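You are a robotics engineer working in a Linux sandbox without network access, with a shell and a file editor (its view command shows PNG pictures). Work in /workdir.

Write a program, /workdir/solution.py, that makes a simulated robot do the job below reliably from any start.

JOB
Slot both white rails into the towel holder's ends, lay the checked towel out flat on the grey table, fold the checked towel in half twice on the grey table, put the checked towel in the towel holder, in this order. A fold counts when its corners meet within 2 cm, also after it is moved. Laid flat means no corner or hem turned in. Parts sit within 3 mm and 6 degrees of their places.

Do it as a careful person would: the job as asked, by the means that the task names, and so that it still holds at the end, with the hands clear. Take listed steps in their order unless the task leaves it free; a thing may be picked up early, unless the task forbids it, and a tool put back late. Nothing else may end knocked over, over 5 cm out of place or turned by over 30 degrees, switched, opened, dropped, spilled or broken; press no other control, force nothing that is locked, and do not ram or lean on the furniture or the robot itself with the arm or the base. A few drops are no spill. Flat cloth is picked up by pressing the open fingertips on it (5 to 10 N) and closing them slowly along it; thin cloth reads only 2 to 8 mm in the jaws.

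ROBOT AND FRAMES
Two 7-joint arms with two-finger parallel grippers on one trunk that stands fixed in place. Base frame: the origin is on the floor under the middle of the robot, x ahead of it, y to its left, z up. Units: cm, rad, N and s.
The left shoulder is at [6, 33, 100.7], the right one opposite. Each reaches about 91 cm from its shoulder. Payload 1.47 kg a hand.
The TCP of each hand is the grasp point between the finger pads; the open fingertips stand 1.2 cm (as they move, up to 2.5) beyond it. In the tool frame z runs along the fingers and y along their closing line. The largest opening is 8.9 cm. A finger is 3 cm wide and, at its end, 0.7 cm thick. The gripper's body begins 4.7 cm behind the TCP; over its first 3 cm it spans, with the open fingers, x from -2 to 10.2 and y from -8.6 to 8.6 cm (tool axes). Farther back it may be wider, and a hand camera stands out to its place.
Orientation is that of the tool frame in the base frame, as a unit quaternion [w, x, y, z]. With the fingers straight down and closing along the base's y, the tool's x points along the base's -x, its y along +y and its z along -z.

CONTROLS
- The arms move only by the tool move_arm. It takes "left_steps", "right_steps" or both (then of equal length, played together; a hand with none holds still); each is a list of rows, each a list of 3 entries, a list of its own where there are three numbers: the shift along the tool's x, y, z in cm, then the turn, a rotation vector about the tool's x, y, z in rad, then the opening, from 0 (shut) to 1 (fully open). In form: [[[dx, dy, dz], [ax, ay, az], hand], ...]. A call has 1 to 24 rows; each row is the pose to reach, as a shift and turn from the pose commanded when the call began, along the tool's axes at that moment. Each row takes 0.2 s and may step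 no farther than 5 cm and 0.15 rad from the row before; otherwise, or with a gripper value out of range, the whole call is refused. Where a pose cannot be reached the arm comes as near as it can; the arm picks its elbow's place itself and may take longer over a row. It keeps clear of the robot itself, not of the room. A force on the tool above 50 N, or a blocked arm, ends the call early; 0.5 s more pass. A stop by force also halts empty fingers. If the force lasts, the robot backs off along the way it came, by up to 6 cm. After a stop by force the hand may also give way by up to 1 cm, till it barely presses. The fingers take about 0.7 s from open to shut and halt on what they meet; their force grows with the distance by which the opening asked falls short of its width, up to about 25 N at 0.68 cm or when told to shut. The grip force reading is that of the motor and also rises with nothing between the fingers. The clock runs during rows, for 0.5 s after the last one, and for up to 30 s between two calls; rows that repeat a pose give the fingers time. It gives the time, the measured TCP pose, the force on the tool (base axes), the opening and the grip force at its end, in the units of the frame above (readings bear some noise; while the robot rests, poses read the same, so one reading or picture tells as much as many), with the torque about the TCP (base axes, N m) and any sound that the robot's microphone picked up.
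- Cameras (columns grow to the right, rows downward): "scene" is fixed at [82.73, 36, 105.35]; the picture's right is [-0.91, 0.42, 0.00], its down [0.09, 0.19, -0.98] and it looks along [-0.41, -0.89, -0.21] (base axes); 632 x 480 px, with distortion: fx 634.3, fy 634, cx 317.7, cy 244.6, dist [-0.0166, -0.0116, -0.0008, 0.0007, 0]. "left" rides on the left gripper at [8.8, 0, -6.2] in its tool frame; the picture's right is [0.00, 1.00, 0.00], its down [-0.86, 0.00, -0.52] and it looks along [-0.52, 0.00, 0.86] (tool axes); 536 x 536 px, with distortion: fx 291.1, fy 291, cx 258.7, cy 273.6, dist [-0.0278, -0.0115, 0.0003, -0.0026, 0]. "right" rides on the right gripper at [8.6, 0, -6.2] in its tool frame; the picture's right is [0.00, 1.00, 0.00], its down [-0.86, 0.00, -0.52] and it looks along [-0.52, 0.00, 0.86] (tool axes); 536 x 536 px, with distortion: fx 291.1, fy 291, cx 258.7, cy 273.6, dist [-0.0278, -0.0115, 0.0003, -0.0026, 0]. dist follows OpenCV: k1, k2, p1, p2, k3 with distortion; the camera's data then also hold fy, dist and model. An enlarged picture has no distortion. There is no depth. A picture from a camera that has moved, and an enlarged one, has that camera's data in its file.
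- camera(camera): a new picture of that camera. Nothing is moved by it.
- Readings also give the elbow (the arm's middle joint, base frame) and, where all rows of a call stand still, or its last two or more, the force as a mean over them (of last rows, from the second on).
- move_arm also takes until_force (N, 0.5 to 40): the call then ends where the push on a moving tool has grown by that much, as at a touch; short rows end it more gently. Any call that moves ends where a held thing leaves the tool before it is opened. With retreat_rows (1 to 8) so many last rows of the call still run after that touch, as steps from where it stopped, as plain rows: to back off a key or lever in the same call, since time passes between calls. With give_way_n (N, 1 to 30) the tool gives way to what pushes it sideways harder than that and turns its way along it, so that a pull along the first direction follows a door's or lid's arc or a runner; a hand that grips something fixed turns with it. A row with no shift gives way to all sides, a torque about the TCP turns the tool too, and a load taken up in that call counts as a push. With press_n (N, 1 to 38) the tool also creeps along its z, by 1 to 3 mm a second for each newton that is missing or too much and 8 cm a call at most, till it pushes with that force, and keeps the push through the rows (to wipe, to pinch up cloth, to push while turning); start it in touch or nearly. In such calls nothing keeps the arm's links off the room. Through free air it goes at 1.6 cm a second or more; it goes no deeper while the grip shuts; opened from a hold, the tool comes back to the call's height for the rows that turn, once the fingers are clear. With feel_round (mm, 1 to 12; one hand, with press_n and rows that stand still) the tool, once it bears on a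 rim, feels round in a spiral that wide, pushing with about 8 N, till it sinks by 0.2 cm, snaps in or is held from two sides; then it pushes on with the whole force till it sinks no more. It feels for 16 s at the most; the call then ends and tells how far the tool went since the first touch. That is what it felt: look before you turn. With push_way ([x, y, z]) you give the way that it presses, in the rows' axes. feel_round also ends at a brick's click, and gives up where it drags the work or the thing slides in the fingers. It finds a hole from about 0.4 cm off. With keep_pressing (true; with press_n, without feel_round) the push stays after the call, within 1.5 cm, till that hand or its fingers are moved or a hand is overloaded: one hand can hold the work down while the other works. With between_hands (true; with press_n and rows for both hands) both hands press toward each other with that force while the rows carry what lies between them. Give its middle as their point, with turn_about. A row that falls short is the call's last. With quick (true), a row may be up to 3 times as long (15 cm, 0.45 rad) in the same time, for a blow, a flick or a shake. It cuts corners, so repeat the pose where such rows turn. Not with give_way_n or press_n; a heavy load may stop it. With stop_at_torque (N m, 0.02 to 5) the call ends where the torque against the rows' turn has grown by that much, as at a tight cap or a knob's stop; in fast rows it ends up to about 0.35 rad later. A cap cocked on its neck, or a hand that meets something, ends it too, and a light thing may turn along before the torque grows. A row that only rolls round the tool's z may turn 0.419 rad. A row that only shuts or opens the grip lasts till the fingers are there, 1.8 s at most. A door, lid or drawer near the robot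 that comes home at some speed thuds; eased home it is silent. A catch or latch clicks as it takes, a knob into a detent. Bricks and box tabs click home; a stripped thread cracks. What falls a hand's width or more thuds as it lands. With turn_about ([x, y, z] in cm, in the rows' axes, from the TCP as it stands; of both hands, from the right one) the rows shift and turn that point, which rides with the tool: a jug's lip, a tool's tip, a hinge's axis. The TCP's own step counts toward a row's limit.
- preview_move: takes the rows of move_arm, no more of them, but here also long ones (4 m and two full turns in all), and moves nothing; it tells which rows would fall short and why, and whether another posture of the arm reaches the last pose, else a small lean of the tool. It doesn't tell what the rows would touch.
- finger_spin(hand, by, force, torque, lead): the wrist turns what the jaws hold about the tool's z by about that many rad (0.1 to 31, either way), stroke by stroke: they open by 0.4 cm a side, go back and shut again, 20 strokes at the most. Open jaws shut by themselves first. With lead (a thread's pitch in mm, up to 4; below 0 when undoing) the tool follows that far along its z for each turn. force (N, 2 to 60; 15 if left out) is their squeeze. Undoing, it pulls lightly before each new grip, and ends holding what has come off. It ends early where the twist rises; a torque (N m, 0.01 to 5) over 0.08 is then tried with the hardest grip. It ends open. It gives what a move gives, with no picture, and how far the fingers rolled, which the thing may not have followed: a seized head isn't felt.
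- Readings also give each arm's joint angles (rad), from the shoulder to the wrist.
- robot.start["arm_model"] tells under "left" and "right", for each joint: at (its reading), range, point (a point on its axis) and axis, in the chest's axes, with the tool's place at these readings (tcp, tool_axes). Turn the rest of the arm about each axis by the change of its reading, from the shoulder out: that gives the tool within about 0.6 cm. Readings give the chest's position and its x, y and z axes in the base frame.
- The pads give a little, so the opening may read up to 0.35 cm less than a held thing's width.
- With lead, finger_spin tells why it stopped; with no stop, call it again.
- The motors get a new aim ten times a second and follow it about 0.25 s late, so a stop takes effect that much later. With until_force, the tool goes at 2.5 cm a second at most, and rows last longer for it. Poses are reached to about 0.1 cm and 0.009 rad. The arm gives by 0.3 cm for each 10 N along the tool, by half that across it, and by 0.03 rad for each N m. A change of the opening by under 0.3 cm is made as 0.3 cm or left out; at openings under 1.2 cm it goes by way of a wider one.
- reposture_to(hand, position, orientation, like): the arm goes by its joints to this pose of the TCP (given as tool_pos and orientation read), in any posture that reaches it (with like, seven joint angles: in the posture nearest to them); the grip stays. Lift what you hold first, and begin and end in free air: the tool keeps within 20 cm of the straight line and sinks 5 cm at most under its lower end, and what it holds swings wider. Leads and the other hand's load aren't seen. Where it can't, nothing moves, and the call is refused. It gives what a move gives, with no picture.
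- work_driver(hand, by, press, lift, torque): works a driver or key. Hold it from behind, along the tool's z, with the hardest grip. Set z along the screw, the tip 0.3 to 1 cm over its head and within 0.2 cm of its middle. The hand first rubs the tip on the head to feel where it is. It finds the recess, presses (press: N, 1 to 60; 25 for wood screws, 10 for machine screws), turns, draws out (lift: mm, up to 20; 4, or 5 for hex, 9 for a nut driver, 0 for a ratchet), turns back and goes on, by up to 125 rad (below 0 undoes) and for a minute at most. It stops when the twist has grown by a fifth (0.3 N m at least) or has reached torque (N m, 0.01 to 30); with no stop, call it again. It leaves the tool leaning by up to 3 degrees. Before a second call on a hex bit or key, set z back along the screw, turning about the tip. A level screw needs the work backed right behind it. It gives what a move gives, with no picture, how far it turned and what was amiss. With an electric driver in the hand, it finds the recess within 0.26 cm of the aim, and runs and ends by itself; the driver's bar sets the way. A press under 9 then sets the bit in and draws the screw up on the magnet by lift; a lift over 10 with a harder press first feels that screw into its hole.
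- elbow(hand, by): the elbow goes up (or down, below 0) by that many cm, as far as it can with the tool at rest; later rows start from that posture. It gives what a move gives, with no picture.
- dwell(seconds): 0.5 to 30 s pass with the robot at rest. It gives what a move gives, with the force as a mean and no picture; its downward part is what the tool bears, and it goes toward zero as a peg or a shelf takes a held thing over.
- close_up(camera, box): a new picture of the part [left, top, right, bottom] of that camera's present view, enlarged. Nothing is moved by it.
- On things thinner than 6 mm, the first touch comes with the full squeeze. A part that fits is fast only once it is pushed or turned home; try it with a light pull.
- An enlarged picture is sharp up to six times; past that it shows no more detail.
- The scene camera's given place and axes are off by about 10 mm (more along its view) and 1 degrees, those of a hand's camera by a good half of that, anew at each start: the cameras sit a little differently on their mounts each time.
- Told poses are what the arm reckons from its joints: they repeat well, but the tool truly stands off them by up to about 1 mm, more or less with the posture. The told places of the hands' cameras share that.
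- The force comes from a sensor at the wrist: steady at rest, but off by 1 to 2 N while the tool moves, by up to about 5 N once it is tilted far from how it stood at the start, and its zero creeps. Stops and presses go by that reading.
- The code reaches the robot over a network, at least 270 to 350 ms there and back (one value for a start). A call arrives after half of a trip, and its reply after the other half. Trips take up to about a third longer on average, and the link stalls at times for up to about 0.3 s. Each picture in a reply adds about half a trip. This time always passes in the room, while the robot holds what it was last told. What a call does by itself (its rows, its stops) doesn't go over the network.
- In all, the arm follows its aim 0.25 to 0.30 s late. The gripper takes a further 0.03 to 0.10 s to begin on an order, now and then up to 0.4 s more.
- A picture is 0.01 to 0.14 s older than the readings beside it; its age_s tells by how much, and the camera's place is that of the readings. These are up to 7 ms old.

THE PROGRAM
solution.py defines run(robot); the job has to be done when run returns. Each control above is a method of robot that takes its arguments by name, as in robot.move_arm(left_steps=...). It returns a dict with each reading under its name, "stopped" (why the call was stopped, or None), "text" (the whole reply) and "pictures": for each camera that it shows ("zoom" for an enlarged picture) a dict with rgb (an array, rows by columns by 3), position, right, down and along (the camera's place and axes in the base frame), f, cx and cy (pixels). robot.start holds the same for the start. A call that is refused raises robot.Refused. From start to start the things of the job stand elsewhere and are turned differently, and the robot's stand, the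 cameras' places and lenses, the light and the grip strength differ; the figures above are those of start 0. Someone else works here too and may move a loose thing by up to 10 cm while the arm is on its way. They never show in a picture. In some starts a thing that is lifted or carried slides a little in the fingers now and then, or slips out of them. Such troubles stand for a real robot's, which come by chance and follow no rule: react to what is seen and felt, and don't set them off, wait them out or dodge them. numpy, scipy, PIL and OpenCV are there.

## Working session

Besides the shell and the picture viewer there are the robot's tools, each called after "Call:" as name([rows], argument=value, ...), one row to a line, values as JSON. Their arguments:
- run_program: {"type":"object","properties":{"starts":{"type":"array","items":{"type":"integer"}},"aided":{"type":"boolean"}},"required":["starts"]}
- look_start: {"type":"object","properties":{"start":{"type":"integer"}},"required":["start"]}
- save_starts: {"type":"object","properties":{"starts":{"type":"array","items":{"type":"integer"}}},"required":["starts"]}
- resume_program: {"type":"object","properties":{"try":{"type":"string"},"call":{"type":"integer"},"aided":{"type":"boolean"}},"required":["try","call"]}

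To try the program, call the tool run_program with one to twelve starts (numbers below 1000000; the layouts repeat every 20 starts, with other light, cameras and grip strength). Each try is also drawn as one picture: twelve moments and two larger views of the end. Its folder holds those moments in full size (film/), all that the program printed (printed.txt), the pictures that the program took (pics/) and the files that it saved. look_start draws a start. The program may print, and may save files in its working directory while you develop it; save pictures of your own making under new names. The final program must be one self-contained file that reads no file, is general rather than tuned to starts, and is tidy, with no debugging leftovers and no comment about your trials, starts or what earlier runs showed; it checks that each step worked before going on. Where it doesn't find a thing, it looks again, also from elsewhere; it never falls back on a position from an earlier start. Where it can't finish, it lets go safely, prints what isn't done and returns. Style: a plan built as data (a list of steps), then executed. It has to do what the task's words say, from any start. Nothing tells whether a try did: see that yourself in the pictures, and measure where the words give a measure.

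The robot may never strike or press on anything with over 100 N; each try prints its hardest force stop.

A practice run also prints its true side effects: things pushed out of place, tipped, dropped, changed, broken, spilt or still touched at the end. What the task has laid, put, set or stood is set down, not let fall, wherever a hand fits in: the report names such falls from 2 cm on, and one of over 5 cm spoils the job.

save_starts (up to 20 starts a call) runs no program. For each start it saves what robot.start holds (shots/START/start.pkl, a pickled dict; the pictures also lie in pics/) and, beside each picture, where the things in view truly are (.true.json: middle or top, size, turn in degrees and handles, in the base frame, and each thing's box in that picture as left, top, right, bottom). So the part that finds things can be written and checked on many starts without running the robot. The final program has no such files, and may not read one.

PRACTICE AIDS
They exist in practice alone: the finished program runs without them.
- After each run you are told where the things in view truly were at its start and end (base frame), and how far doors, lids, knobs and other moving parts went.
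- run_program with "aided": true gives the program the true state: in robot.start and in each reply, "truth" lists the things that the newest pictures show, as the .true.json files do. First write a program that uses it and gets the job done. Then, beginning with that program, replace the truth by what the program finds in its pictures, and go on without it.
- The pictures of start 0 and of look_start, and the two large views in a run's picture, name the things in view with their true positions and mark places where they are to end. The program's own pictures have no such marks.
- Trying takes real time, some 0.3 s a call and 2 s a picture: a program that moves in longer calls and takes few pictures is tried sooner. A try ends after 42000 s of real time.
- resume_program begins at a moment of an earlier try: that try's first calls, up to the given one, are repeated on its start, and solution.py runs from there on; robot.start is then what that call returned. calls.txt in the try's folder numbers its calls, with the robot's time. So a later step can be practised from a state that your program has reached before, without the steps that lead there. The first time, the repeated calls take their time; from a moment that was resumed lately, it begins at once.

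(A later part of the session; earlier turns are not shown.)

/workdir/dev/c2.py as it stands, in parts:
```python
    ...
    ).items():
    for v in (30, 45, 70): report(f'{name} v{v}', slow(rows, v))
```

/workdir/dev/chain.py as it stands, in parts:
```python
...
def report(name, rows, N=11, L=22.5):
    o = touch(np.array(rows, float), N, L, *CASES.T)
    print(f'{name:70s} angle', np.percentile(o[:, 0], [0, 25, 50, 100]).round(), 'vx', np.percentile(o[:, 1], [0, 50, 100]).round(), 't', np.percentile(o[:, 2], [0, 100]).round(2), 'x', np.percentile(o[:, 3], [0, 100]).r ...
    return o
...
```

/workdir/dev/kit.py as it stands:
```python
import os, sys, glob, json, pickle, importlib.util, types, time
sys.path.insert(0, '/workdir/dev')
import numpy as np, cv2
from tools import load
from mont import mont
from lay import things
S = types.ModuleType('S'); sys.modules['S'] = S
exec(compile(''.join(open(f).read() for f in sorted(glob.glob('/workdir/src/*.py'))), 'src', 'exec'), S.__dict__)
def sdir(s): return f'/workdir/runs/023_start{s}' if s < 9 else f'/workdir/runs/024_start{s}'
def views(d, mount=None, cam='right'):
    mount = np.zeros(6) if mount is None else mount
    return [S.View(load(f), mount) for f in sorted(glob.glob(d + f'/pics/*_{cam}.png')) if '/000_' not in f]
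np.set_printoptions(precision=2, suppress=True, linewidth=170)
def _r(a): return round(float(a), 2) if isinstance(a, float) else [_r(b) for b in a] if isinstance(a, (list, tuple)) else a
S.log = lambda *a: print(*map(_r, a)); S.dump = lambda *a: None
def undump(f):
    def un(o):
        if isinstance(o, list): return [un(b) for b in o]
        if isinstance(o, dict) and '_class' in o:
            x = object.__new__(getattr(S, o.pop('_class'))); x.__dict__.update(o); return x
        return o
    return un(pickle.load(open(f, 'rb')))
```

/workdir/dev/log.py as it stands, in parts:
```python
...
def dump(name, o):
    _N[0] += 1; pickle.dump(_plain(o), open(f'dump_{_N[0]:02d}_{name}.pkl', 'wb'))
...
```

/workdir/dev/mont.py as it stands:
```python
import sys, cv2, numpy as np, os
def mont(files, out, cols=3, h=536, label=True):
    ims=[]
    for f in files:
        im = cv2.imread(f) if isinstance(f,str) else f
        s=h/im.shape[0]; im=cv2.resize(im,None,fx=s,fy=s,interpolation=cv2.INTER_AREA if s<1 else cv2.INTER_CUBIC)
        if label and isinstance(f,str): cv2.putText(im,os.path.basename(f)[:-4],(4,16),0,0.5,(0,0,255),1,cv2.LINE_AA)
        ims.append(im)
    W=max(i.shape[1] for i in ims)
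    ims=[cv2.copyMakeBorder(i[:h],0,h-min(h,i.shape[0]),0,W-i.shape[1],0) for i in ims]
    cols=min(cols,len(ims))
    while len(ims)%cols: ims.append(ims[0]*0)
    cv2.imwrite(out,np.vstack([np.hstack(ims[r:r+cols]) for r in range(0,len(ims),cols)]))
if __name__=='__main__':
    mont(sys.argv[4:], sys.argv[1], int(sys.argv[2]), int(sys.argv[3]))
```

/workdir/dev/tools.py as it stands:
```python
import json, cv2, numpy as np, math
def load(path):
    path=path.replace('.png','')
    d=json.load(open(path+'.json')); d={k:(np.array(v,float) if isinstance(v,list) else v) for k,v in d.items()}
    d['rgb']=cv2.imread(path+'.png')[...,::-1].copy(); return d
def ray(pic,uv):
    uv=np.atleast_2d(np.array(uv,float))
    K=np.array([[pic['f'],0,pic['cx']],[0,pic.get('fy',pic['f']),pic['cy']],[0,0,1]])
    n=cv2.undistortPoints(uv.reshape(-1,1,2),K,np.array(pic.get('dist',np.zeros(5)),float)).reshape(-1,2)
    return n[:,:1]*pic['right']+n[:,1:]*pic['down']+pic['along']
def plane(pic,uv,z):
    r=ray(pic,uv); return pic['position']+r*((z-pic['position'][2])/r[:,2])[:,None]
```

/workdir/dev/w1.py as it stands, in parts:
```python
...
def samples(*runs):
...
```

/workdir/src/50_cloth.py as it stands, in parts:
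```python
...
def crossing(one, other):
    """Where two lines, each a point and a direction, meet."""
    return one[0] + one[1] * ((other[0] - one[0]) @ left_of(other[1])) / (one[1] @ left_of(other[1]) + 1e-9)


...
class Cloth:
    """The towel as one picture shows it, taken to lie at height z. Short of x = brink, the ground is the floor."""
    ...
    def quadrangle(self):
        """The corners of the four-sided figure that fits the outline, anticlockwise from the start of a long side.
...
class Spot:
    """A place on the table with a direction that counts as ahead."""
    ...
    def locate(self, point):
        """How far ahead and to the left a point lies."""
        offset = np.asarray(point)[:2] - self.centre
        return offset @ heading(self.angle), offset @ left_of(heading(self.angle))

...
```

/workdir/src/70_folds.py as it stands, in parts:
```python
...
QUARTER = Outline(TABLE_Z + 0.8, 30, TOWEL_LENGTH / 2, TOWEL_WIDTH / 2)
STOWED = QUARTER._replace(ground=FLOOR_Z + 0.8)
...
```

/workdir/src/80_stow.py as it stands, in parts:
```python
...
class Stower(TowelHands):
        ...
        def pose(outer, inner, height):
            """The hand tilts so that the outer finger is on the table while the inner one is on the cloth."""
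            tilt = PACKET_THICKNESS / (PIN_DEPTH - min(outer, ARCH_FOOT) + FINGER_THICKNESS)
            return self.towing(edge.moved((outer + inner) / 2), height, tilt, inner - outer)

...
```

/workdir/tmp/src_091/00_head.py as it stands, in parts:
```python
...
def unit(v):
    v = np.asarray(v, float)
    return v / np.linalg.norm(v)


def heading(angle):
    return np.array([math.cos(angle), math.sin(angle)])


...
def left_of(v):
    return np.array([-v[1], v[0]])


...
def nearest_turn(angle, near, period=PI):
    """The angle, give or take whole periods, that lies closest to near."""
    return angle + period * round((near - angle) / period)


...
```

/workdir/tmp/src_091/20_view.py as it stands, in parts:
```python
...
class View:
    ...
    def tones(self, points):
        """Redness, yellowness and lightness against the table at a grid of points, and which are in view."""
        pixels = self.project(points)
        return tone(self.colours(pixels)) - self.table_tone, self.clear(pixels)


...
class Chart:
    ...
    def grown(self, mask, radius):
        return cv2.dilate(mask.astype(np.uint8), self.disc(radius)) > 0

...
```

```bash
cd /workdir/dev; cat > w2.py <<'EOF'
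from kit import *
from scipy import ndimage
import math
S.log=lambda *a:None
P=5.93
def stripes(pts, angle):
    best=None
    for a in angle+np.linspace(-.12,.12,25):
        h=np.histogram((pts@S.heading(a))%P,bins=120,range=(0,P))[0].astype(float)
        h=ndimage.gaussian_filter1d(h,6,mode='wrap')
        if best is None or h.max()>best[0]: best=(h.max(),a,(np.argmax(h)+.5)*P/120)
    return best[1:]
A=pickle.load(open('/workdir/tmp/samples.pkl','rb')); out=[]
for s in A:
    if s['kind']=='c1': continue
    p=S.Spot(*s['packet']); view,where=undump(s['file']); z=S.STOWED.ground if s['kind']=='c3' else S.QUARTER.ground
    c=S.Cloth(view,where,0,z)
    C=np.array([[*p.locate(q),q[2]-z+.8] for q in s['C']])
    if C[:,0].mean()<0: p=S.Spot(p.centre,p.angle+math.pi); C[:,:2]*=-1
    R=np.array([S.heading(p.angle),S.left_of(S.heading(p.angle))])
    inner=~c.chart.grown(~c.mask,1.0)
    y=c.tones[...,1]; white=inner&(y<0.6*np.median(y[inner]))
    out.append(dict(run=s['run'],kind=s['kind'],spread=s['spread'],C=C,white=(c.chart.points[white]-p.centre)@R.T,inner=(c.chart.points[inner]-p.centre)@R.T,outline=(c.outline-p.centre)@R.T,quad=(c.quadrangle()[0]-p.centre)@R.T,stray=c.quadrangle()[1],cam=np.r_[(view.pose()[0][:2]-p.centre)@R.T,view.pose()[0][2]-z]))
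pickle.dump(out,open('/workdir/tmp/feat.pkl','wb'))
EOF
time python3 w2.py; cat > w3.py <<'EOF'
from kit import *
from scipy import ndimage
import math
P=5.93
def stripes(pts, angle):
    best=None
    for a in angle+np.linspace(-.12,.12,49):
        h=np.histogram((pts@S.heading(a))%P,bins=120,range=(0,P))[0].astype(float)
        h=ndimage.gaussian_filter1d(h,6,mode='wrap')
        if best is None or h.max()>best[0]: best=(h.max(),a,(np.argmax(h)+.5)*P/120)
    return best[1:]
F=pickle.load(open('/workdir/tmp/feat.pkl','rb'))
for s in sorted(F,key=lambda s:s['spread']):
    C=s['C']; Q=s['quad']; q=Q[np.argmax(Q@[1,-1])]; e=Q[np.argmax(Q@[1,1])]; m=Q[np.argmax(Q@[-1,1])]
    w=s['white']; w=w[w[:,0]>-6]-q
    (au,pu),(av,pv)=stripes(w,math.pi),stripes(w,math.pi/2)
    N=np.array([S.heading(au),S.heading(av)])
    top=np.argmax(C[:,2]); T=C[[top,3-top,top^2,top^1],:2]
    cands=[q+np.linalg.solve(N,[S.nearest_turn(pu-du,1,P),S.nearest_turn(pv-dv,1,P)]) for du in (5.5,6.36) for dv in (4.35,5.2)]
    k=np.argmin([np.linalg.norm(c-T[0]) for c in cands]); c0=cands[k]
    off=abs((w@N.T-[pu,pv]+P/2)%P-P/2).min(1); mis=(off>.7).sum()*.14**2
    cr=S.unit(e-m); hem=S.left_of(N[0]); e0=S.crossing((c0,hem),(m,cr)); Wt=np.linalg.norm(e0-c0)
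    d=S.unit(c0-e0); c1=e0+(33.1-Wt)*(d-2*(d@cr)*cr)
    o=s['outline']; o=o[np.linalg.norm(o-q,axis=1)<4]; pr=(-(o-c0)@N.T).max(0)
    s.update(c0=c0,c1=c1,T=T,pr=pr,mis=mis,Wt=Wt,q=q)
    if __name__=='__main__': print(s['run'][:3],s['run'][-3:],s['kind'],'%4.1f'%s['spread'],top,k,'e0',*('%4.1f'%x for x in c0-T[0]),'| true',*('%4.1f %4.1f,'%tuple(t-T[0]) for t in T[1:]),'| c1',*('%4.1f'%x for x in c1-c0),'| pr %4.1f %4.1f'%(pr[0],-pr[1]),'mis %.1f str %.1f'%(mis,s['stray']))
EOF
python3 w3.py
```

```text
091 306 c2  0.9 0 3 e0  0.3  0.1 | true -0.5 -0.4,  0.1 -0.2, -0.0  0.3, | c1  0.3  0.0 | pr -0.2 -0.6 mis 0.0 str 0.6
091 306 sl  1.0 0 3 e0  0.2  0.1 | true -0.6 -0.4, -0.0 -0.2, -0.0  0.3, | c1  0.3  0.1 | pr -0.2 -0.5 mis 0.0 str 0.6
078 228 c2  1.1 0 3 e0  0.4  0.1 | true -0.7 -0.4, -0.2 -0.2, -0.2  0.5, | c1 -0.7  0.0 | pr -0.2 -0.5 mis 0.0 str 0.7
078 228 sl  1.1 0 1 e0 -0.3  0.2 | true -0.6 -0.6, -0.1 -0.3, -0.1  0.4, | c1 -0.4 -0.1 | pr  0.6 -0.6 mis 0.0 str 0.7
078 228 c3  1.1 0 3 e0  0.4  0.1 | true -0.8 -0.7, -0.6 -0.8, -0.2  0.1, | c1 -0.5 -0.2 | pr -0.3 -0.9 mis 0.0 str 0.9
091 301 c2  1.1 0 3 e0  0.4  0.2 | true -0.5 -0.4,  0.2 -0.2,  0.2  0.4, | c1  0.3  0.3 | pr -0.3 -0.6 mis 0.0 str 0.6
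091 307 c2  1.1 3 1 e0  0.1 -0.0 | true -0.1 -0.9, -0.2 -0.5, -0.0  0.1, | c1  0.3 -0.2 | pr -0.1 -0.8 mis 0.0 str 0.4
094 316 c2  1.1 0 1 e0 -0.1 -0.0 | true -0.4 -0.7,  0.5 -0.6,  0.2  0.2, | c1  0.2  0.1 | pr  0.6 -0.7 mis 0.0 str 0.4
094 316 sl  1.2 0 1 e0 -0.3 -0.0 | true -0.4 -0.7,  0.5 -0.7,  0.1  0.3, | c1  0.3  0.0 | pr  0.6 -0.6 mis 0.0 str 0.4
094 317 sl  1.2 0 3 e0  0.1  0.0 | true -0.5 -0.8,  0.1 -0.4, -0.0  0.3, | c1  0.4 -0.1 | pr  0.0 -0.6 mis 0.0 str 0.6
078 235 c2  1.3 3 1 e0  0.3 -0.2 | true -0.5 -0.9, -0.1 -0.7,  0.3 -0.1, | c1  0.3 -0.4 | pr -0.1 -0.6 mis 0.0 str 0.6
081 243 sl  1.3 0 1 e0 -0.4  0.4 | true -0.7 -0.5, -0.1 -0.2, -0.2  0.6, | c1  0.1 -0.1 | pr  0.7 -0.7 mis 0.0 str 0.8
094 317 c2  1.3 0 3 e0  0.3  0.2 | true -0.6 -0.7,  0.1 -0.3, -0.0  0.4, | c1  0.4 -0.0 | pr -0.1 -0.7 mis 0.0 str 0.6
078 235 sl  1.4 3 1 e0  0.3 -0.1 | true -0.5 -0.8,  0.0 -0.6,  0.4  0.0, | c1  0.2 -0.4 | pr -0.1 -0.6 mis 0.0 str 0.5
081 243 c2  1.4 0 1 e0 -0.4  0.2 | true -0.7 -0.5, -0.1 -0.2, -0.1  0.7, | c1  0.2  0.2 | pr  0.8 -0.7 mis 0.0 str 0.8
081 247 c2  1.4 0 1 e0 -0.3  0.1 | true -0.4 -0.8,  0.1 -0.9,  0.5  0.2, | c1  0.3 -0.1 | pr  0.8 -0.6 mis 0.0 str 0.6
081 247 sl  1.4 0 1 e0 -0.3 -0.0 | true -0.5 -0.8,  0.2 -0.9,  0.6  0.1, | c1  0.5 -0.1 | pr  0.8 -0.6 mis 0.0 str 0.6
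081 247 c2  1.4 0 1 e0 -0.3 -0.0 | true -0.5 -0.8,  0.2 -0.9,  0.6  0.1, | c1  0.4 -0.1 | pr  0.8 -0.6 mis 0.0 str 0.7
084 283 sl  1.4 0 1 e0 -0.2 -0.0 | true -0.8 -0.9, -0.4 -0.6, -0.2  0.2, | c1 -0.3 -0.2 | pr  0.5 -0.9 mis 0.0 str 0.9
084 283 c2  1.4 0 3 e0  0.4  0.0 | true -0.7 -0.9, -0.2 -0.6, -0.0  0.3, | c1  1.1  0.3 | pr  0.0 -0.9 mis 0.0 str 0.8
091 300 sl  1.4 0 3 e0  0.1  0.2 | true -0.8 -0.6,  0.1 -0.4,  0.1  0.5, | c1  0.0 -0.0 | pr  0.0 -0.7 mis 0.0 str 0.4
091 303 c2  1.4 0 1 e0 -0.1  0.3 | true -0.6 -0.7,  0.1 -0.3,  0.1  0.5, | c1  0.2  0.0 | pr  0.4 -0.6 mis 0.0 str 0.6
091 303 sl  1.4 0 1 e0 -0.2  0.2 | true -0.6 -0.8,  0.0 -0.3,  0.1  0.4, | c1  0.1 -0.3 | pr  0.4 -0.8 mis 0.0 str 0.6
091 303 c3  1.4 0 1 e0 -0.1  0.2 | true  0.0 -0.6,  0.2 -0.4,  0.9  0.5, | c1  0.9  0.3 | pr  0.9 -0.9 mis 0.9 str 0.7
091 306 c3  1.4 0 3 e0  0.3  0.2 | true -0.0 -0.5,  0.2 -0.5,  1.0  0.5, | c1  1.7  0.7 | pr  0.2 -0.7 mis 0.8 str 0.7
094 312 c3  1.4 1 1 e0  0.4 -0.2 | true  0.3  1.1,  0.2  0.7,  0.1 -0.1, | c1 -0.4  0.6 | pr  0.3 -0.2 mis 0.0 str 0.7
094 315 c2  1.4 0 3 e0  0.3  0.1 | true -0.5 -0.8,  0.0 -0.5, -0.0  0.4, | c1  0.3  0.0 | pr -0.1 -0.7 mis 0.2 str 0.6
094 315 sl  1.4 0 3 e0  0.2  0.1 | true -0.6 -0.8,  0.0 -0.4, -0.0  0.4, | c1  0.2  0.0 | pr  0.0 -0.6 mis 0.1 str 0.6
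094 316 c3  1.4 0 1 e0 -0.2 -0.0 | true -0.3 -0.9,  0.2 -0.8,  0.7  0.1, | c1  1.0 -0.2 | pr  0.7 -0.9 mis 0.2 str 0.4
094 317 c3  1.4 0 3 e0  0.1 -0.0 | true -0.5 -1.0, -0.3 -0.7,  0.0  0.0, | c1  0.2  0.0 | pr -0.1 -0.9 mis 0.0 str 0.8
094 323 c2  1.4 0 3 e0  0.4  0.2 | true -0.4 -0.6,  0.0 -0.2,  0.0  0.7, | c1  0.3  0.1 | pr -0.1 -0.8 mis 0.0 str 0.6
094 323 sl  1.4 0 3 e0  0.4  0.0 | true -0.4 -0.7,  0.1 -0.2,  0.0  0.6, | c1  0.3  0.0 | pr -0.1 -0.8 mis 0.0 str 0.7
078 235 c3  1.5 3 1 e0  0.4 -0.1 | true -0.4 -0.8, -0.3 -0.9,  0.3 -0.3, | c1  0.4 -0.7 | pr -0.0 -0.7 mis 0.0 str 0.6
084 283 c2  1.5 0 1 e0 -0.3  0.2 | true -0.9 -0.8, -0.4 -0.5, -0.2  0.4, | c1  0.1 -0.1 | pr  0.6 -0.9 mis 0.0 str 0.8
091 300 c2  1.5 0 3 e0  0.3  0.3 | true -0.8 -0.6,  0.1 -0.4,  0.1  0.5, | c1  0.2 -0.1 | pr -0.1 -0.7 mis 0.0 str 0.6
091 311 c2  1.5 0 3 e0  0.1  0.0 | true -0.7 -0.7, -0.1 -0.2, -0.3  0.5, | c1 -0.1 -0.2 | pr -0.1 -0.9 mis 0.0 str 0.7
091 311 sl  1.5 0 3 e0  0.1  0.1 | true -0.7 -0.7, -0.2 -0.1, -0.2  0.6, | c1 -0.3 -0.2 | pr -0.1 -0.8 mis 0.0 str 0.7
094 314 c2  1.5 0 3 e0  0.2 -0.1 | true -0.6 -0.8, -0.0 -0.7, -0.1  0.6, | c1 -0.0  0.1 | pr  0.1 -0.8 mis 0.0 str 0.8
094 314 sl  1.5 0 3 e0  0.1 -0.1 | true -0.7 -0.7, -0.1 -0.7,  0.0  0.5, | c1  0.1  0.1 | pr  0.0 -0.8 mis 0.0 str 0.8
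094 314 c3  1.5 0 1 e0 -0.4  0.2 | true -0.2 -0.8, -0.1 -1.1,  0.6  0.2, | c1  0.7 -0.0 | pr  0.6 -1.3 mis 0.4 str 0.5
094 319 c2  1.5 0 1 e0 -0.4  0.0 | true -0.6 -0.6,  0.3 -0.5,  0.1  0.7, | c1  0.5  0.3 | pr  0.6 -0.8 mis 0.4 str 0.6
082 273 c2  1.6 3 1 e0  0.1  0.4 | true -0.5 -0.9, -0.2 -0.8,  0.4  0.4, | c1  0.9 -0.3 | pr  0.0 -1.2 mis 0.0 str 0.7
091 300 c3  1.6 0 3 e0  0.3 -0.2 | true -0.1 -0.6,  0.6 -0.6,  0.8 -0.1, | c1  1.1  0.4 | pr  0.1 -1.0 mis 4.0 str 0.9
094 312 c2  1.6 0 3 e0  0.3 -0.3 | true -0.9 -1.0,  0.2 -0.8, -0.0  0.2, | c1 -0.0 -0.1 | pr -0.2 -0.9 mis 0.0 str 0.7
094 312 sl  1.6 0 3 e0  0.3 -0.2 | true -0.8 -1.0,  0.2 -0.8,  0.1  0.3, | c1 -0.1 -0.2 | pr -0.1 -0.9 mis 0.0 str 0.8
094 319 sl  1.6 0 1 e0 -0.4  0.2 | true -0.6 -0.6,  0.3 -0.5,  0.2  0.7, | c1  0.7  0.2 | pr  0.7 -0.8 mis 0.5 str 0.6
094 321 c2  1.6 3 1 e0 -0.0  0.4 | true -0.5 -0.6, -0.3  0.0,  0.0  0.6, | c1  0.4 -0.1 | pr  0.0 -0.8 mis 0.0 str 0.5
081 250 c2  1.7 0 1 e0 -0.0  0.2 | true  0.0 -0.4,  0.4 -0.4,  0.7  1.1, | c1  0.1  0.3 | pr  0.8 -0.4 mis 0.1 str 0.3
091 311 c3  1.7 0 3 e0  0.4 -0.1 | true -0.6 -1.0, -0.6 -0.9, -0.1 -0.0, | c1 -0.7 -0.2 | pr  0.2 -1.1 mis 0.0 str 1.2
094 321 sl  1.7 3 1 e0 -0.1  0.3 | true -0.4 -0.7, -0.3 -0.1,  0.2  0.6, | c1  0.4 -0.1 | pr  0.0 -0.7 mis 0.0 str 0.4
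081 250 sl  1.8 0 1 e0 -0.2  0.2 | true -0.1 -0.4,  0.3 -0.3,  0.8  1.1, | c1  0.5  0.5 | pr  0.7 -0.4 mis 0.0 str 0.3
091 308 c2  2.1 1 0 e0  0.0 -0.3 | true -0.1 -1.3,  0.4 -0.6,  0.9  0.0, | c1  0.5 -0.7 | pr  0.9 -1.0 mis 0.0 str 0.6
081 250 c3  2.3 0 1 e0 -0.3 -0.1 | true -0.0 -0.4,  0.2 -0.4,  1.3  1.5, | c1  1.5  0.9 | pr  1.0 -0.6 mis 0.0 str 1.0
082 266 c2  2.7 0 3 e0  0.2 -0.0 | true -0.4  0.2, -1.2 -2.1, -0.5  0.4, | c1 -1.0 -0.8 | pr -0.4 -2.0 mis 0.0 str 1.2
082 260 c2  2.8 0 3 e0  0.2 -0.2 | true -1.3 -1.0, -0.9 -1.1,  0.0  1.5, | c1 -0.7 -0.1 | pr -0.2 -0.9 mis 0.0 str 1.1
082 267 c2  2.8 0 3 e0  0.1  0.3 | true -0.4 -0.4,  0.0 -0.3,  1.1  2.0, | c1  0.7  0.2 | pr  0.4 -0.4 mis 0.0 str 0.7
082 267 sl  2.8 0 3 e0  0.3  0.3 | true -0.3 -0.5,  0.2 -0.5,  1.3  1.8, | c1  0.9  0.3 | pr  0.3 -0.5 mis 0.0 str 0.8
082 272 c2  2.8 2 0 e0  0.5 -0.2 | true -0.0  0.1, -0.0 -0.1,  1.0  2.4, | c1  0.5  0.8 | pr  0.1 -0.1 mis 0.1 str 0.9
094 320 c2  2.8 3 1 e0  0.3  0.9 | true  1.0  1.1,  0.9  1.6, -0.2 -1.1, | c1  0.1 -0.3 | pr  0.6 -1.7 mis 0.0 str 1.3
094 320 sl  2.8 3 1 e0  0.3  0.9 | true  1.0  1.0,  0.9  1.7, -0.1 -1.0, | c1  0.0 -0.4 | pr  0.5 -1.6 mis 0.1 str 1.2
094 320 c3  2.8 0 2 e0  0.3  0.4 | true -0.9 -1.6, -1.2 -2.3, -0.0  0.1, | c1  0.1 -1.0 | pr -0.2 -2.9 mis 0.0 str 0.8
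094 320 c3  2.8 0 3 e0  0.3 -0.4 | true -0.9 -1.6, -1.2 -2.3, -0.0  0.1, | c1  0.2  0.6 | pr -0.1 -2.0 mis 0.0 str 0.9
094 323 c3  2.8 0 1 e0 -0.2  0.2 | true  0.2 -0.3,  0.4 -0.1,  2.4  1.4, | c1  1.8  0.9 | pr  2.4 -0.6 mis 0.6 str 1.7
082 272 sl  2.9 2 0 e0  0.4 -0.3 | true -0.1  0.2, -0.0 -0.1,  1.0  2.4, | c1  0.3  0.7 | pr  0.2 -0.1 mis 0.0 str 0.5
082 272 c2  2.9 2 0 e0  0.5 -0.1 | true -0.1  0.3, -0.1 -0.0,  1.0  2.5, | c1  0.4  0.7 | pr  0.1 -0.1 mis 0.1 str 0.8
082 272 c3  2.9 2 0 e0  0.4 -0.0 | true -0.4 -0.1, -0.4 -0.1,  1.3  2.1, | c1  0.5  0.7 | pr  0.8 -0.2 mis 0.0 str 1.3
082 267 c3  3.0 0 3 e0  0.2  0.2 | true -0.1 -0.5,  0.3 -0.4,  1.5  2.0, | c1  1.9  1.2 | pr  1.2 -0.6 mis 0.0 str 0.9
082 272 c2  3.0 2 0 e0  0.4 -0.2 | true -0.1  0.1,  0.0 -0.2,  1.0  2.6, | c1  0.2  0.7 | pr  0.3 -0.2 mis 0.0 str 0.6
094 312 c2  3.0 1 1 e0  0.5 -0.2 | true  0.3  0.9, -1.4  2.5,  0.3  0.1, | c1 -0.1  1.5 | pr -0.1  0.0 mis 0.0 str 0.5
094 312 sl  3.0 1 1 e0  0.5 -0.3 | true  0.4  0.9, -1.3  2.5,  0.4  0.1, | c1  0.0  1.3 | pr -0.1  0.0 mis 0.0 str 0.5
094 313 c3  3.1 0 3 e0  0.0  0.0 | true -1.1 -1.9, -0.5 -1.8,  0.5  0.7, | c1  2.4  1.1 | pr  0.1 -1.9 mis 0.1 str 1.0
094 313 c3  3.1 0 3 e0  0.1  0.0 | true -1.1 -1.9, -0.5 -1.8,  0.5  0.7, | c1  2.2  1.0 | pr  0.0 -1.9 mis 0.1 str 1.0
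094 313 sl  3.2 0 3 e0  0.1  0.0 | true -1.8 -2.1, -0.9 -1.9, -0.3  0.8, | c1  0.2 -0.5 | pr -0.3 -2.0 mis 0.0 str 1.3
094 313 c2  3.3 0 3 e0  0.2 -0.0 | true -1.7 -2.3, -0.9 -2.0, -0.4  0.7, | c1  0.2 -0.3 | pr -0.4 -2.0 mis 0.0 str 1.2
094 315 c3  3.7 1 2 e0 -2.1 -1.2 | true -0.3 -1.2, -2.5 -2.6, -2.3 -2.1, | c1  2.1 -0.4 | pr  3.2 -1.2 mis 2.4 str 1.1
094 315 c3  3.7 1 2 e0 -2.1 -1.2 | true -0.3 -1.2, -2.5 -2.6, -2.3 -2.1, | c1  2.1 -0.5 | pr  3.1 -1.3 mis 2.3 str 1.1
094 319 c3  4.4 0 1 e0 -0.1 -0.2 | true  2.5  0.4,  3.1  0.5,  3.6  2.3, | c1  2.7  1.0 | pr  3.3 -0.3 mis 1.0 str 0.9
091 302 c2  4.5 0 1 e0 -0.4  0.1 | true -0.2  0.3, -1.6 -3.1,  0.4  0.9, | c1  0.8 -0.1 | pr  0.3 -2.9 mis 0.1 str 1.4
094 318 c2  4.6 0 0 e0 -0.2  0.4 | true -3.4  1.5,  0.2 -0.9,  0.1  0.1, | c1 -0.2 -1.5 | pr  1.1 -1.3 mis 0.0 str 0.5
094 318 sl  4.6 0 0 e0 -0.1  0.3 | true -3.4  1.4,  0.2 -0.8,  0.1  0.1, | c1 -0.5 -1.6 | pr  1.5 -1.4 mis 0.0 str 0.3
094 318 c3  5.3 0 1 e0 -0.4 -0.4 | true -3.5  1.7, -0.2 -0.8,  1.7  0.6, | c1  1.5  1.0 | pr  1.5 -0.6 mis 0.0 str 0.7
094 322 c3  5.9 3 0 e0  3.3 -1.7 | true  3.3 -2.8,  5.8 -0.8,  4.0 -3.8, | c1  2.1 -0.3 | pr  2.1 -2.1 mis 4.8 str 1.3
094 322 c3  5.9 3 0 e0  3.3 -1.8 | true  3.3 -2.8,  5.8 -0.8,  4.0 -3.8, | c1  2.2 -0.1 | pr  2.0 -2.0 mis 5.1 str 1.3
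094 322 c2  6.0 0 1 e0  0.0  0.0 | true -4.7  2.2, -0.4 -2.0,  0.4  1.0, | c1 -0.1 -0.1 | pr -0.0 -1.9 mis 1.6 str 0.6
094 322 sl  6.0 0 1 e0  0.1  0.0 | true -4.7  2.1, -0.5 -2.1,  0.5  0.9, | c1 -0.4 -0.2 | pr  0.0 -1.8 mis 0.5 str 0.7
094 312 c3  7.4 1 0 e0  1.0 -5.0 | true -1.5 -0.8,  0.5 -6.9,  0.8 -6.5, | c1  4.5 -3.1 | pr  4.1 -3.3 mis 23.4 str 5.6
094 312 c3  7.4 1 0 e0  1.1 -5.0 | true -1.5 -0.8,  0.5 -6.9,  0.8 -6.5, | c1  3.9 -2.9 | pr  3.7 -2.9 mis 23.3 str 5.7
094 321 c3 13.3 0 1 e0  0.5  0.5 | true -10.1  8.7,  0.7  1.0, -0.0  0.3, | c1  0.0  0.2 | pr -0.1 -0.7 mis 9.9 str 0.3
081 243 c3 13.7 2 0 e0  1.5 -0.3 | true  1.9  1.9, -9.5 -5.1, -9.0 -4.6, | c1  4.0 -4.9 | pr  0.7 -0.8 mis 38.6 str 5.0
078 227 c2 21.8 3 1 e0 21.5  4.0 | true 21.3  3.8, 21.4  4.3,  5.7 12.3, | c1 -2.2 -0.6 | pr -0.1 -0.3 mis 5.1 str 1.8
081 244 c2 22.1 0 1 e0 -0.2  0.5 | true -20.4 -3.7, -11.3  5.1,  1.1  1.6, | c1 -0.1 -0.1 | pr  0.8 -0.3 mis 8.2 str 3.3
real	0m11.176s
user	0m10.567s
sys	0m0.778s
```

```bash
cd /workdir/dev; sed -i 's/for du in (5.5,6.36)/for du in (5.93,5.93)/' w3.py; cat > w4.py <<'EOF'
from w3 import *
import itertools
R=[]
for s in sorted(F,key=lambda s:s['spread']):
    c1=s['c1']-s['c0']; pr=s['pr']
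    e=[]
    for pts in ([(0,0),(-.5,-pr[1]),(pr[0],c1[1]+.4)], [(0,0),(-.5,-pr[1]),((pr[0]+c1[0])/2,c1[1]+.4)], [(0,0),(-.6*pr[1],-pr[1]),(pr[0]-.1,max(c1[1]+.4,0))]):
        e.append(max(math.dist(a,b) for a,b in itertools.combinations(pts,2)))
    R.append((s['run'][-3:]+s['kind'],s['spread'],*e))
G=np.array([r[1:] for r in R if r[1]<=2])
print('err mean/sd',(G[:,1:]-G[:,:1]).mean(0),(G[:,1:]-G[:,:1]).std(0))
print('; '.join('%s %.1f: %.1f %.1f %.1f'%r for r in R if r[1]>2 or max(r[2:])>1.75))
EOF
python3 w4.py
```

```text
err mean/sd [-0.03 -0.03 -0.1 ] [0.28 0.32 0.28]
283c2 1.4: 1.8 2.0 1.8; 303c3 1.4: 1.8 2.0 1.8; 306c3 1.4: 2.1 2.4 2.0; 314c3 1.5: 1.7 1.9 1.8; 300c3 1.6: 2.1 2.2 2.1; 308c2 2.1: 1.2 1.2 1.4; 250c3 2.3: 2.2 2.5 2.1; 266c2 2.7: 2.0 2.0 2.3; 260c2 2.8: 1.4 1.2 1.4; 267c2 2.8: 1.6 1.6 1.3; 267sl 2.8: 1.7 1.8 1.6; 272c2 2.8: 1.3 1.4 1.3; 320c2 2.8: 1.9 1.9 2.1; 320sl 2.8: 1.7 1.7 1.9; 320c3 2.8: 2.9 2.9 3.4; 320c3 2.8: 3.1 3.0 3.3; 323c3 2.8: 3.1 3.0 2.9; 272sl 2.9: 1.3 1.4 1.3; 272c2 2.9: 1.2 1.3 1.3; 272c3 2.9: 1.6 1.6 1.3; 267c3 3.0: 3.1 3.1 2.9; 272c2 3.0: 1.3 1.4 1.3; 312c2 3.0: 1.9 1.9 2.0; 312sl 3.0: 1.7 1.7 1.8; 313c3 3.1: 3.4 3.8 3.6; 313c3 3.1: 3.4 3.7 3.5; 313sl 3.2: 2.0 2.0 2.3; 313c2 3.3: 2.1 2.2 2.4; 315c3 3.7: 2.5 1.8 2.5; 315c3 3.7: 2.6 1.8 2.5; 319c3 4.4: 3.8 3.7 3.4; 302c2 4.5: 3.2 3.3 3.6; 318c2 4.6: 1.4 1.4 1.9; 318sl 4.6: 1.6 1.4 2.2; 318c3 5.3: 2.5 2.7 2.4; 322c3 5.9: 3.1 3.3 3.6; 322c3 5.9: 3.1 3.3 3.6; 322c2 6.0: 2.2 2.2 2.3; 322sl 6.0: 2.1 2.1 2.1; 312c3 7.4: 4.5 4.8 6.5; 312c3 7.4: 4.1 4.4 5.8; 321c3 13.3: 1.3 1.3 1.3; 243c3 13.7: 4.5 4.9 1.1; 227c2 21.8: 0.6 1.4 0.7; 244c2 22.1: 1.0 0.8 0.7
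```

```bash
cd /workdir; python3 dev/hist.py 094 | cut -c1-1500
```

```text
094_start312 r R1 R2 
   C 128 (0.38) D (0.38) H s51 (0.07) (0.24) s27 LB F 301 (0.53,0.32) pc flick flick P1 446 (0.45,0.38) F1 c1 {0.9} P2 507 (0.38) ^0.38 (0.49) ^0.49 F2 hold c2 {1.6} slide scoop 617 (0.63) tow c3 {7.4} !!<t.'s corners do not meet> c3 {7.4} !!<t.'s corners do not meet> 
   C 665 (0.66) (0.0) (0.32) D (0.35) H s52 (0.21) s28 LB F 913 !!<t.'s far hem does not lie open> 
   C 932 (0.35) D (0.53) H s52 (0.38) s30 LB F 1091 (0.35,0.38) flick TURN (0.53,0.45) (0.35,0.21) pc flick flick P1 1491 (0.32,0.32) F1 c1 {0.8} P2 1553 (0.38) ^0.38 (0.63) ^0.63 F2 hold c2 {3.0} slide scoop 1657 (0.8) tow c3 {1.4} END 1692
094_start313 r R1 R2 
   C 135 (0.32) D (0.17) H s52 (0.21) s30 LB F 277 (0.32,0.32) pc flick flick P1 429 (0.32,0.28) F1 c1 {0.8} P2 491 (0.35) ^0.35 (0.24) ^0.24 (0.38) ^0.38 F2 hold c2 {3.3} slide scoop 617 (0.84) tow c3 {3.1} !!<t.'s corners do not meet> c3 {3.1} !!<t.'s corners do not meet> 
   C 669 (0.84) (0.63) D !!<t. does not hang from a corner> 
   C 821 (1.19) (0.59) D !!<t. does not hang from a corner> 
   C 948 (0.73) (0.88) (0.66) D !!<t. does not hang from a corner> 
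   C 1110 (0.32) D (0.49) H s43 !!<no corner lies next to the held one>
094_start314 r R1 R2 
   C 132 (0.32) D (0.35) H s52 (0.38) s24 LB F 293 (0.35,0.29) pc flick flick (0.35,0.35) P1 593 (0.32,0.29) F1 c1 {0.8} P2 656 (0.38) ^0.38 (0.38) ^0.38 F2 hold c2 {1.5} slide scoop 761 (0.7) tow c3 {1.5} END 803
094_start315 r R1 R2 
   C 129 (0.32) D (0.0) (0.27) H s52 (0.36) s25 LB F 305 (0.32,0.0) (0.27,0.36) pc flick flick P1 484 (0.27,0.27) F1 c1 {0.3} P2 546 (0.41) ^0.41 (0.56) ^0.56 F2 hold c2 {1.4} slide scoop 650 (0.48) tow c3 {3.7} !!<t.'s corners do not meet> c3 {3.7} !!<t.'s corners do not meet> 
   C 699 (0.8) (1.09) (0.48) D !!<t. is not in sight> 
   C 872 (0.77) (0.44) D (0.68) (0.65) H s50 !!<no corner lies next to the held one> 
   C 1051 (0.32) D (0.24) H s51 (0.36) s24 LB
094_start316 r R1 R2 
   C 130 (0.24) D (0.32) H s50 (0.24) s30 LB F 274 (0.24,0.48) pc flick flick P1 422 (0.24,0.24) F1 c1 {0.7} P2 483 (0.36) ^0.36 (0.6) ^0.6 F2 hold c2 {1.1} slide scoop 592 (0.89) tow c3 {1.4} END 627
094_start317 r R1 R2 !!<stopped in row 6 (right hand): the held thin> r R1 R2 
   C 164 (0.36) D (0.4) H s51 (0.32) s30 LB F 311 (0.4,0.27) pc flick flick P1 450 (0.27,0.27) F1 c1 {0.5} P2 516 (0.36) ^0.36 (0.57) ^0.57 F2 hold c2 {1.3} slide scoop 615 (0.71) tow c3 {1.4} END 654
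094_start318 r R1 R2 
   C 126 (0.24) D (0.35) H s52 (0.56) s26 LB F 276 (0.49,0.38) flick pc flick flick P1 455 (0.32,0.24) F1 c1 {5.1} P2 513 (0.38) ^0.38 (0.38) ^0.35 F2 hold c2 {4.6} slide scoop 609 (1.15) (0.77) tow c3 {5.3} END 664
094_start319 r R1 R2 
   C 137 (0.43) D (0.0) (0.43) H s52 (0.2) s29 LB F 306 (0.52,0.24) pc flick flick P1 451 (0.28,0.24) F1 c1 {0.9} P2 515 (0.41) ^0.41 (0.48) ^0.41 F2 hold c2 {1.5} slide scoop 619 (0.24) (0.99) tow c3 {4.4} END 681
094_start320 r R1 R2 
   C 132 (0.56) D (0.72) (0.2) H s51 (0.4) s30 LB F 296 (0.32,0.24) pc flick flick P1 433 (0.24,0.32) F1 c1 {0.7} P2 489 (0.36) ^0.36 (0.28) ^0.28 (0.44) ^0.44 F2 hold c2 {2.8} slide scoop 628 (0.68) tow c3 {2.8} !!<t.'s corners do not meet> c3 {2.8} !!<t.'s corners do not meet> 
   C 683 (0.8) (0.76) (0.64) D !!<t. is not in sight> 
   C 858 (0.52) D !!<t. is not in sight> 
   C 946 (1.44) (0.84) !!<t.'s corner cannot be pinched> 
   C 1045 (1.24) (0.32) D !!<t. does not hang from a corner>
094_start321 r R1 R2 
   C 127 (0.53) D (0.16) (0.37) H s52 (0.37) s30 LB F 305 (0.37,0.28) flick TURN (0.21,0.21) (0.28,0.23) TURN (0.23,0.44) (0.37,0.6) flick !!<t. does not come to lie flat> 
   C 936 (0.23) D (0.39) H s52 (0.23) s26 LB F 1075 (0.6,0.21) flick TURN (0.37,0.37) (0.23,0.16) (0.23,0.23) pc flick flick P1 1505 (0.37,0.32) F1 c1 {0.8} P2 1568 (0.39) ^0.39 (0.64) ^0.64 F2 hold c2 {1.6} slide scoop 1668 (0.92) tow c3 {13.3} END 1701
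094_start322 r R1 R2 
   C 129 (0.25) D (0.21) H s52 (0.0) (0.32) s30 LB F 288 (0.36,0.32) flick pc flick flick P1 486 (0.25,0.25) F1 c1 {2.5} P2 544 (0.36) ^0.36 (0.29) ^0.29 (0.47) ^0.47 F2 hold c2 {6.0} slide scoop 662 (1.2) (0.76) tow c3 {5.9} !!<t.'s corners do not meet> c3 {5.9} !!<t.'s corners do not meet> 
   C 732 (1.12) (0.36) D (0.32) H s52 (0.25) s25 LB F 958 !!<t.'s far hem does not lie open> 
   C 983 (0.44) D (0.0) (0.21) H s52 (0.47) s28 LB
094_start323 r R1 R2 !!<stopped in row 2 (right hand): the held thin> r R1 R2 
   C 194 (0.32) D (0.4) H s52 (0.0) (0.24) s25 LB F 384 (0.24,0.24) pc flick flick P1 519 (0.24,0.32) F1 c1 {0.3} P2 587 (0.4) ^0.4 (0.52) ^0.52 F2 hold c2 {1.4} slide scoop 686 (0.76) tow c3 {2.8} END 722
```

```bash
cd /workdir; head -3 dev/r6.py; grep -n "print" dev/r6.py | cut -c1-400; python3 dev/r6.py 091 094 | cut -c1-220
```

```text
# fold-2 hem pinches: where the true middles of T and L lie against the fingertips
import glob,re,sys,math,numpy as np
np.set_printoptions(precision=2,suppress=True,linewidth=200,sign=' ',floatmode='fixed')
3:np.set_printoptions(precision=2,suppress=True,linewidth=200,sign=' ',floatmode='fixed')
26:            print(d[-12:],'w %.2f'%v[3],res,'mid T %5.2f L %5.2f'%((T@n).mean(),(Lo@n).mean()),'s',np.sort(T@n)-np.sort(Lo@n),'inset T %5.2f L %5.2f'%((T@w).mean(),(Lo@w).mean()),'z %.2f F %4.1f'%(v[2]-74,v[4]),'hand %5.2f'%((p-cc)@n),'shear %5.2f seen %5.2f'%(shear(flat),shear(q)),np.flatnonzero(top))
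091_start300 w 0.45 1.5 mid T  0.13 L -0.38 s [ 0.40  0.63] inset T  1.76 L  1.72 z 0.57 F -0.2 hand -0.04 shear -0.55 seen -0.61 [ 0  1]
091_start301 w 0.56 1.1 mid T  0.18 L -0.16 s [ 0.09  0.58] inset T  1.82 L  1.71 z 0.42 F  0.6 hand -0.05 shear -0.25 seen -0.58 [ 0  1]
091_start302 w 1.12 32.9 mid T -0.11 L -1.21 s [ 0.16  2.03] inset T  1.97 L  1.27 z 0.53 F -0.2 hand  0.08 shear -1.42 seen -0.83 [ 0  1]
091_start302 w 1.24 32.9 mid T  0.01 L -1.09 s [ 0.16  2.03] inset T  2.00 L  1.30 z 0.58 F  0.0 hand -0.04 shear -1.42 seen -0.83 [ 0  1]
091_start302 w 1.08 32.9 mid T -0.02 L -1.12 s [ 0.16  2.03] inset T  2.07 L  1.38 z 0.59 F  0.1 hand -0.01 shear -1.42 seen -0.83 [ 0  1]
091_start302 w 0.36 4.5 mid T  0.48 L -1.05 s [ 1.34  1.71] inset T  1.75 L  0.80 z 0.58 F  0.4 hand -0.01 shear -1.42 seen -0.83 [ 0  1]
091_start303 w 0.48 1.4 mid T  0.48 L  0.22 s [ 0.12  0.39] inset T  1.74 L  1.74 z 0.47 F -0.2 hand -0.13 shear -0.10 seen -0.32 [ 0  1]
091_start304 w 0.47 None mid T -0.38 L  0.89 s [-1.99 -0.55] inset T  1.42 L  0.67 z 0.53 F  1.3 hand  0.08 shear  1.63 seen  0.69 [ 2  3]
091_start306 w 0.61 0.9 mid T  0.05 L -0.24 s [ 0.26  0.31] inset T  1.78 L  1.74 z 0.42 F -0.2 hand  0.02 shear -0.18 seen -0.41 [ 0  1]
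091_start307 w 0.61 1.1 mid T -0.12 L  0.17 s [-0.22 -0.36] inset T  1.49 L  1.52 z 0.37 F  0.0 hand -0.01 shear  0.36 seen  0.36 [ 2  3]
091_start308 w 0.41 2.1 mid T -0.13 L  1.16 s [-2.29 -0.29] inset T  1.51 L  0.82 z 0.62 F  2.9 hand -0.07 shear  0.48 seen  0.13 [ 0  1]
091_start309 w 0.41 None mid T  0.19 L -0.09 s [ 0.25  0.30] inset T  1.74 L  1.61 z 0.55 F  0.7 hand -0.04 shear -0.71 seen -0.56 [ 0  1]
091_start311 w 0.56 1.5 mid T -0.02 L -0.41 s [ 0.22  0.56] inset T  1.57 L  1.54 z 0.62 F -0.6 hand  0.01 shear -1.06 seen -0.71 [ 0  1]
094_start312 w 0.49 1.6 mid T -0.08 L -0.59 s [ 0.35  0.67] inset T  1.88 L  1.98 z 0.60 F  1.0 hand  0.03 shear -0.75 seen -0.72 [ 0  1]
094_start312 w 0.63 3.0 mid T -0.27 L -0.35 s [ 0.18 -0.00] inset T  1.70 L  1.86 z 0.40 F -1.2 hand -0.00 shear  0.77 seen  0.62 [ 2  3]
094_start313 w 0.24 3.3 mid T  0.09 L -0.50 s [ 0.59  0.59] inset T  1.29 L  1.47 z 0.50 F  0.0 hand -0.09 shear -0.88 seen -0.99 [ 0  1]
094_start313 w 0.38 3.3 mid T -0.06 L -0.65 s [ 0.59  0.59] inset T  1.26 L  1.44 z 0.40 F  0.2 hand  0.06 shear -0.88 seen -0.99 [ 0  1]
094_start314 w 0.38 1.5 mid T -0.11 L -0.70 s [ 0.50  0.70] inset T  1.43 L  1.50 z 0.69 F  2.2 hand  0.05 shear -0.67 seen -0.85 [ 0  1]
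094_start315 w 0.56 1.4 mid T -0.01 L -0.09 s [ 0.06  0.10] inset T  1.52 L  1.58 z 0.40 F  0.0 hand  0.02 shear  0.04 seen -0.03 [ 0  1]
094_start316 w 0.60 1.1 mid T  0.33 L -0.13 s [ 0.58  0.35] inset T  1.40 L  1.61 z 0.46 F  0.3 hand  0.00 shear -0.13 seen -0.33 [ 0  1]
094_start317 w 0.57 1.3 mid T  0.13 L -0.16 s [ 0.36  0.23] inset T  1.59 L  1.78 z 0.47 F  0.4 hand  0.05 shear -0.46 seen -0.16 [ 0  1]
094_start318 w 0.38 4.6 mid T -0.01 L -2.16 s [ 0.38  3.92] inset T  1.51 L -0.02 z 0.65 F  3.5 hand  0.11 shear -1.37 seen -0.76 [ 0  1]
094_start319 w 0.48 1.5 mid T -0.02 L -0.69 s [ 0.48  0.84] inset T  1.82 L  1.93 z 0.78 F  3.7 hand  0.14 shear -1.16 seen -1.45 [ 0  1]
094_start320 w 0.28 2.8 mid T -0.16 L -0.77 s [ 0.49  0.72] inset T  1.82 L  1.82 z 0.47 F  0.4 hand -0.04 shear -0.65 seen -1.01 [ 0  1]
094_start320 w 0.44 2.8 mid T -0.17 L -0.78 s [ 0.49  0.72] inset T  1.85 L  1.84 z 0.53 F  1.2 hand -0.03 shear -0.65 seen -1.01 [ 0  1]
094_start321 w 0.64 1.6 mid T  0.16 L  0.32 s [-0.22 -0.09] inset T  1.95 L  1.94 z 0.37 F -0.3 hand  0.06 shear  0.44 seen  0.01 [ 2  3]
094_start322 w 0.29 6.0 mid T -0.25 L -1.36 s [ 0.28  1.95] inset T  1.66 L  0.90 z 0.74 F  2.0 hand  0.17 shear -1.04 seen -0.67 [ 0  1]
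094_start322 w 0.47 6.0 mid T -0.12 L -1.24 s [ 0.28  1.95] inset T  1.76 L  1.00 z 0.66 F  1.8 hand  0.04 shear -1.04 seen -0.67 [ 0  1]
094_start323 w 0.52 1.4 mid T  0.16 L  0.01 s [ 0.00  0.31] inset T  1.54 L  1.50 z 0.74 F  0.4 hand  0.04 shear -0.58 seen -0.32 [ 0  1]
```

```bash
cd /workdir/dev; cat > c3.py <<'EOF'
from chain import *
def slow(rows, v):
    rows = np.array(rows, float); T = np.r_[0, np.cumsum(np.maximum(0.2, np.linalg.norm(np.diff(rows, axis=0), axis=1) / v))]
    t = np.arange(0, T[-1] + .2, .2); return np.c_[np.interp(t, T, rows[:, 0]), np.interp(t, T, rows[:, 1])]
for name, rows in dict(
    G=[(0,3),(-5,3),(-10,3),(-5,3),(0,3),(-9,-2),(-16,-9)],
    N=[(0,3),(-9,-2),(-16,-9)],
    M=[(0,3),(-5,3),(-5,3),(0,3),(-9,-2),(-16,-9)],
    ).items():
    for v in (30, 60): report(f'{name} v{v}', slow(rows, v), 8, 15.4); report(f'   long {name} v{v}', slow(rows, v))
EOF
python3 c3.py | sed 's/  */ /g'
```

```text
G v30 angle [-15. 11. 17. 36.] vx [-162. -76. -37.] t [1.13 1.29] x [-9. -0.]
 long G v30 angle [17. 23. 29. 44.] vx [-146. -72. -25.] t [1.21 1.34] x [-2. 2.]
G v60 angle [23. 33. 43. 70.] vx [-131. -76. -33.] t [1.12 1.21] x [-3. -0.]
 long G v60 angle [29. 39. 48. 70.] vx [-122. -62. 9.] t [1.14 1.28] x [-0. 3.]
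N v30 angle [ 1. 8. 10. 20.] vx [-53. -32. -23.] t [0.29 0.48] x [-6. -1.]
 long N v30 angle [ 6. 12. 14. 21.] vx [-50. -27. -9.] t [0.3 0.49] x [-4. -0.]
N v60 angle [16. 20. 26. 36.] vx [-56. -33. -17.] t [0.25 0.38] x [-3. -0.]
 long N v60 angle [ 8. 14. 19. 38.] vx [-40. -16. 5.] t [0.23 0.38] x [-2. 0.]
M v30 angle [ 9. 16. 20. 33.] vx [-114. -55. -24.] t [0.96 1.1 ] x [-5. 0.]
 long M v30 angle [15. 19. 25. 40.] vx [-90. -42. 2.] t [0.99 1.14] x [-2. 2.]
M v60 angle [26. 31. 40. 65.] vx [-95. -53. -10.] t [0.92 1.02] x [-2. 0.]
 long M v60 angle [-11. 9. 37. 65.] vx [-71. -23. 59.] t [0.81 1.05] x [-3. 2.]
```

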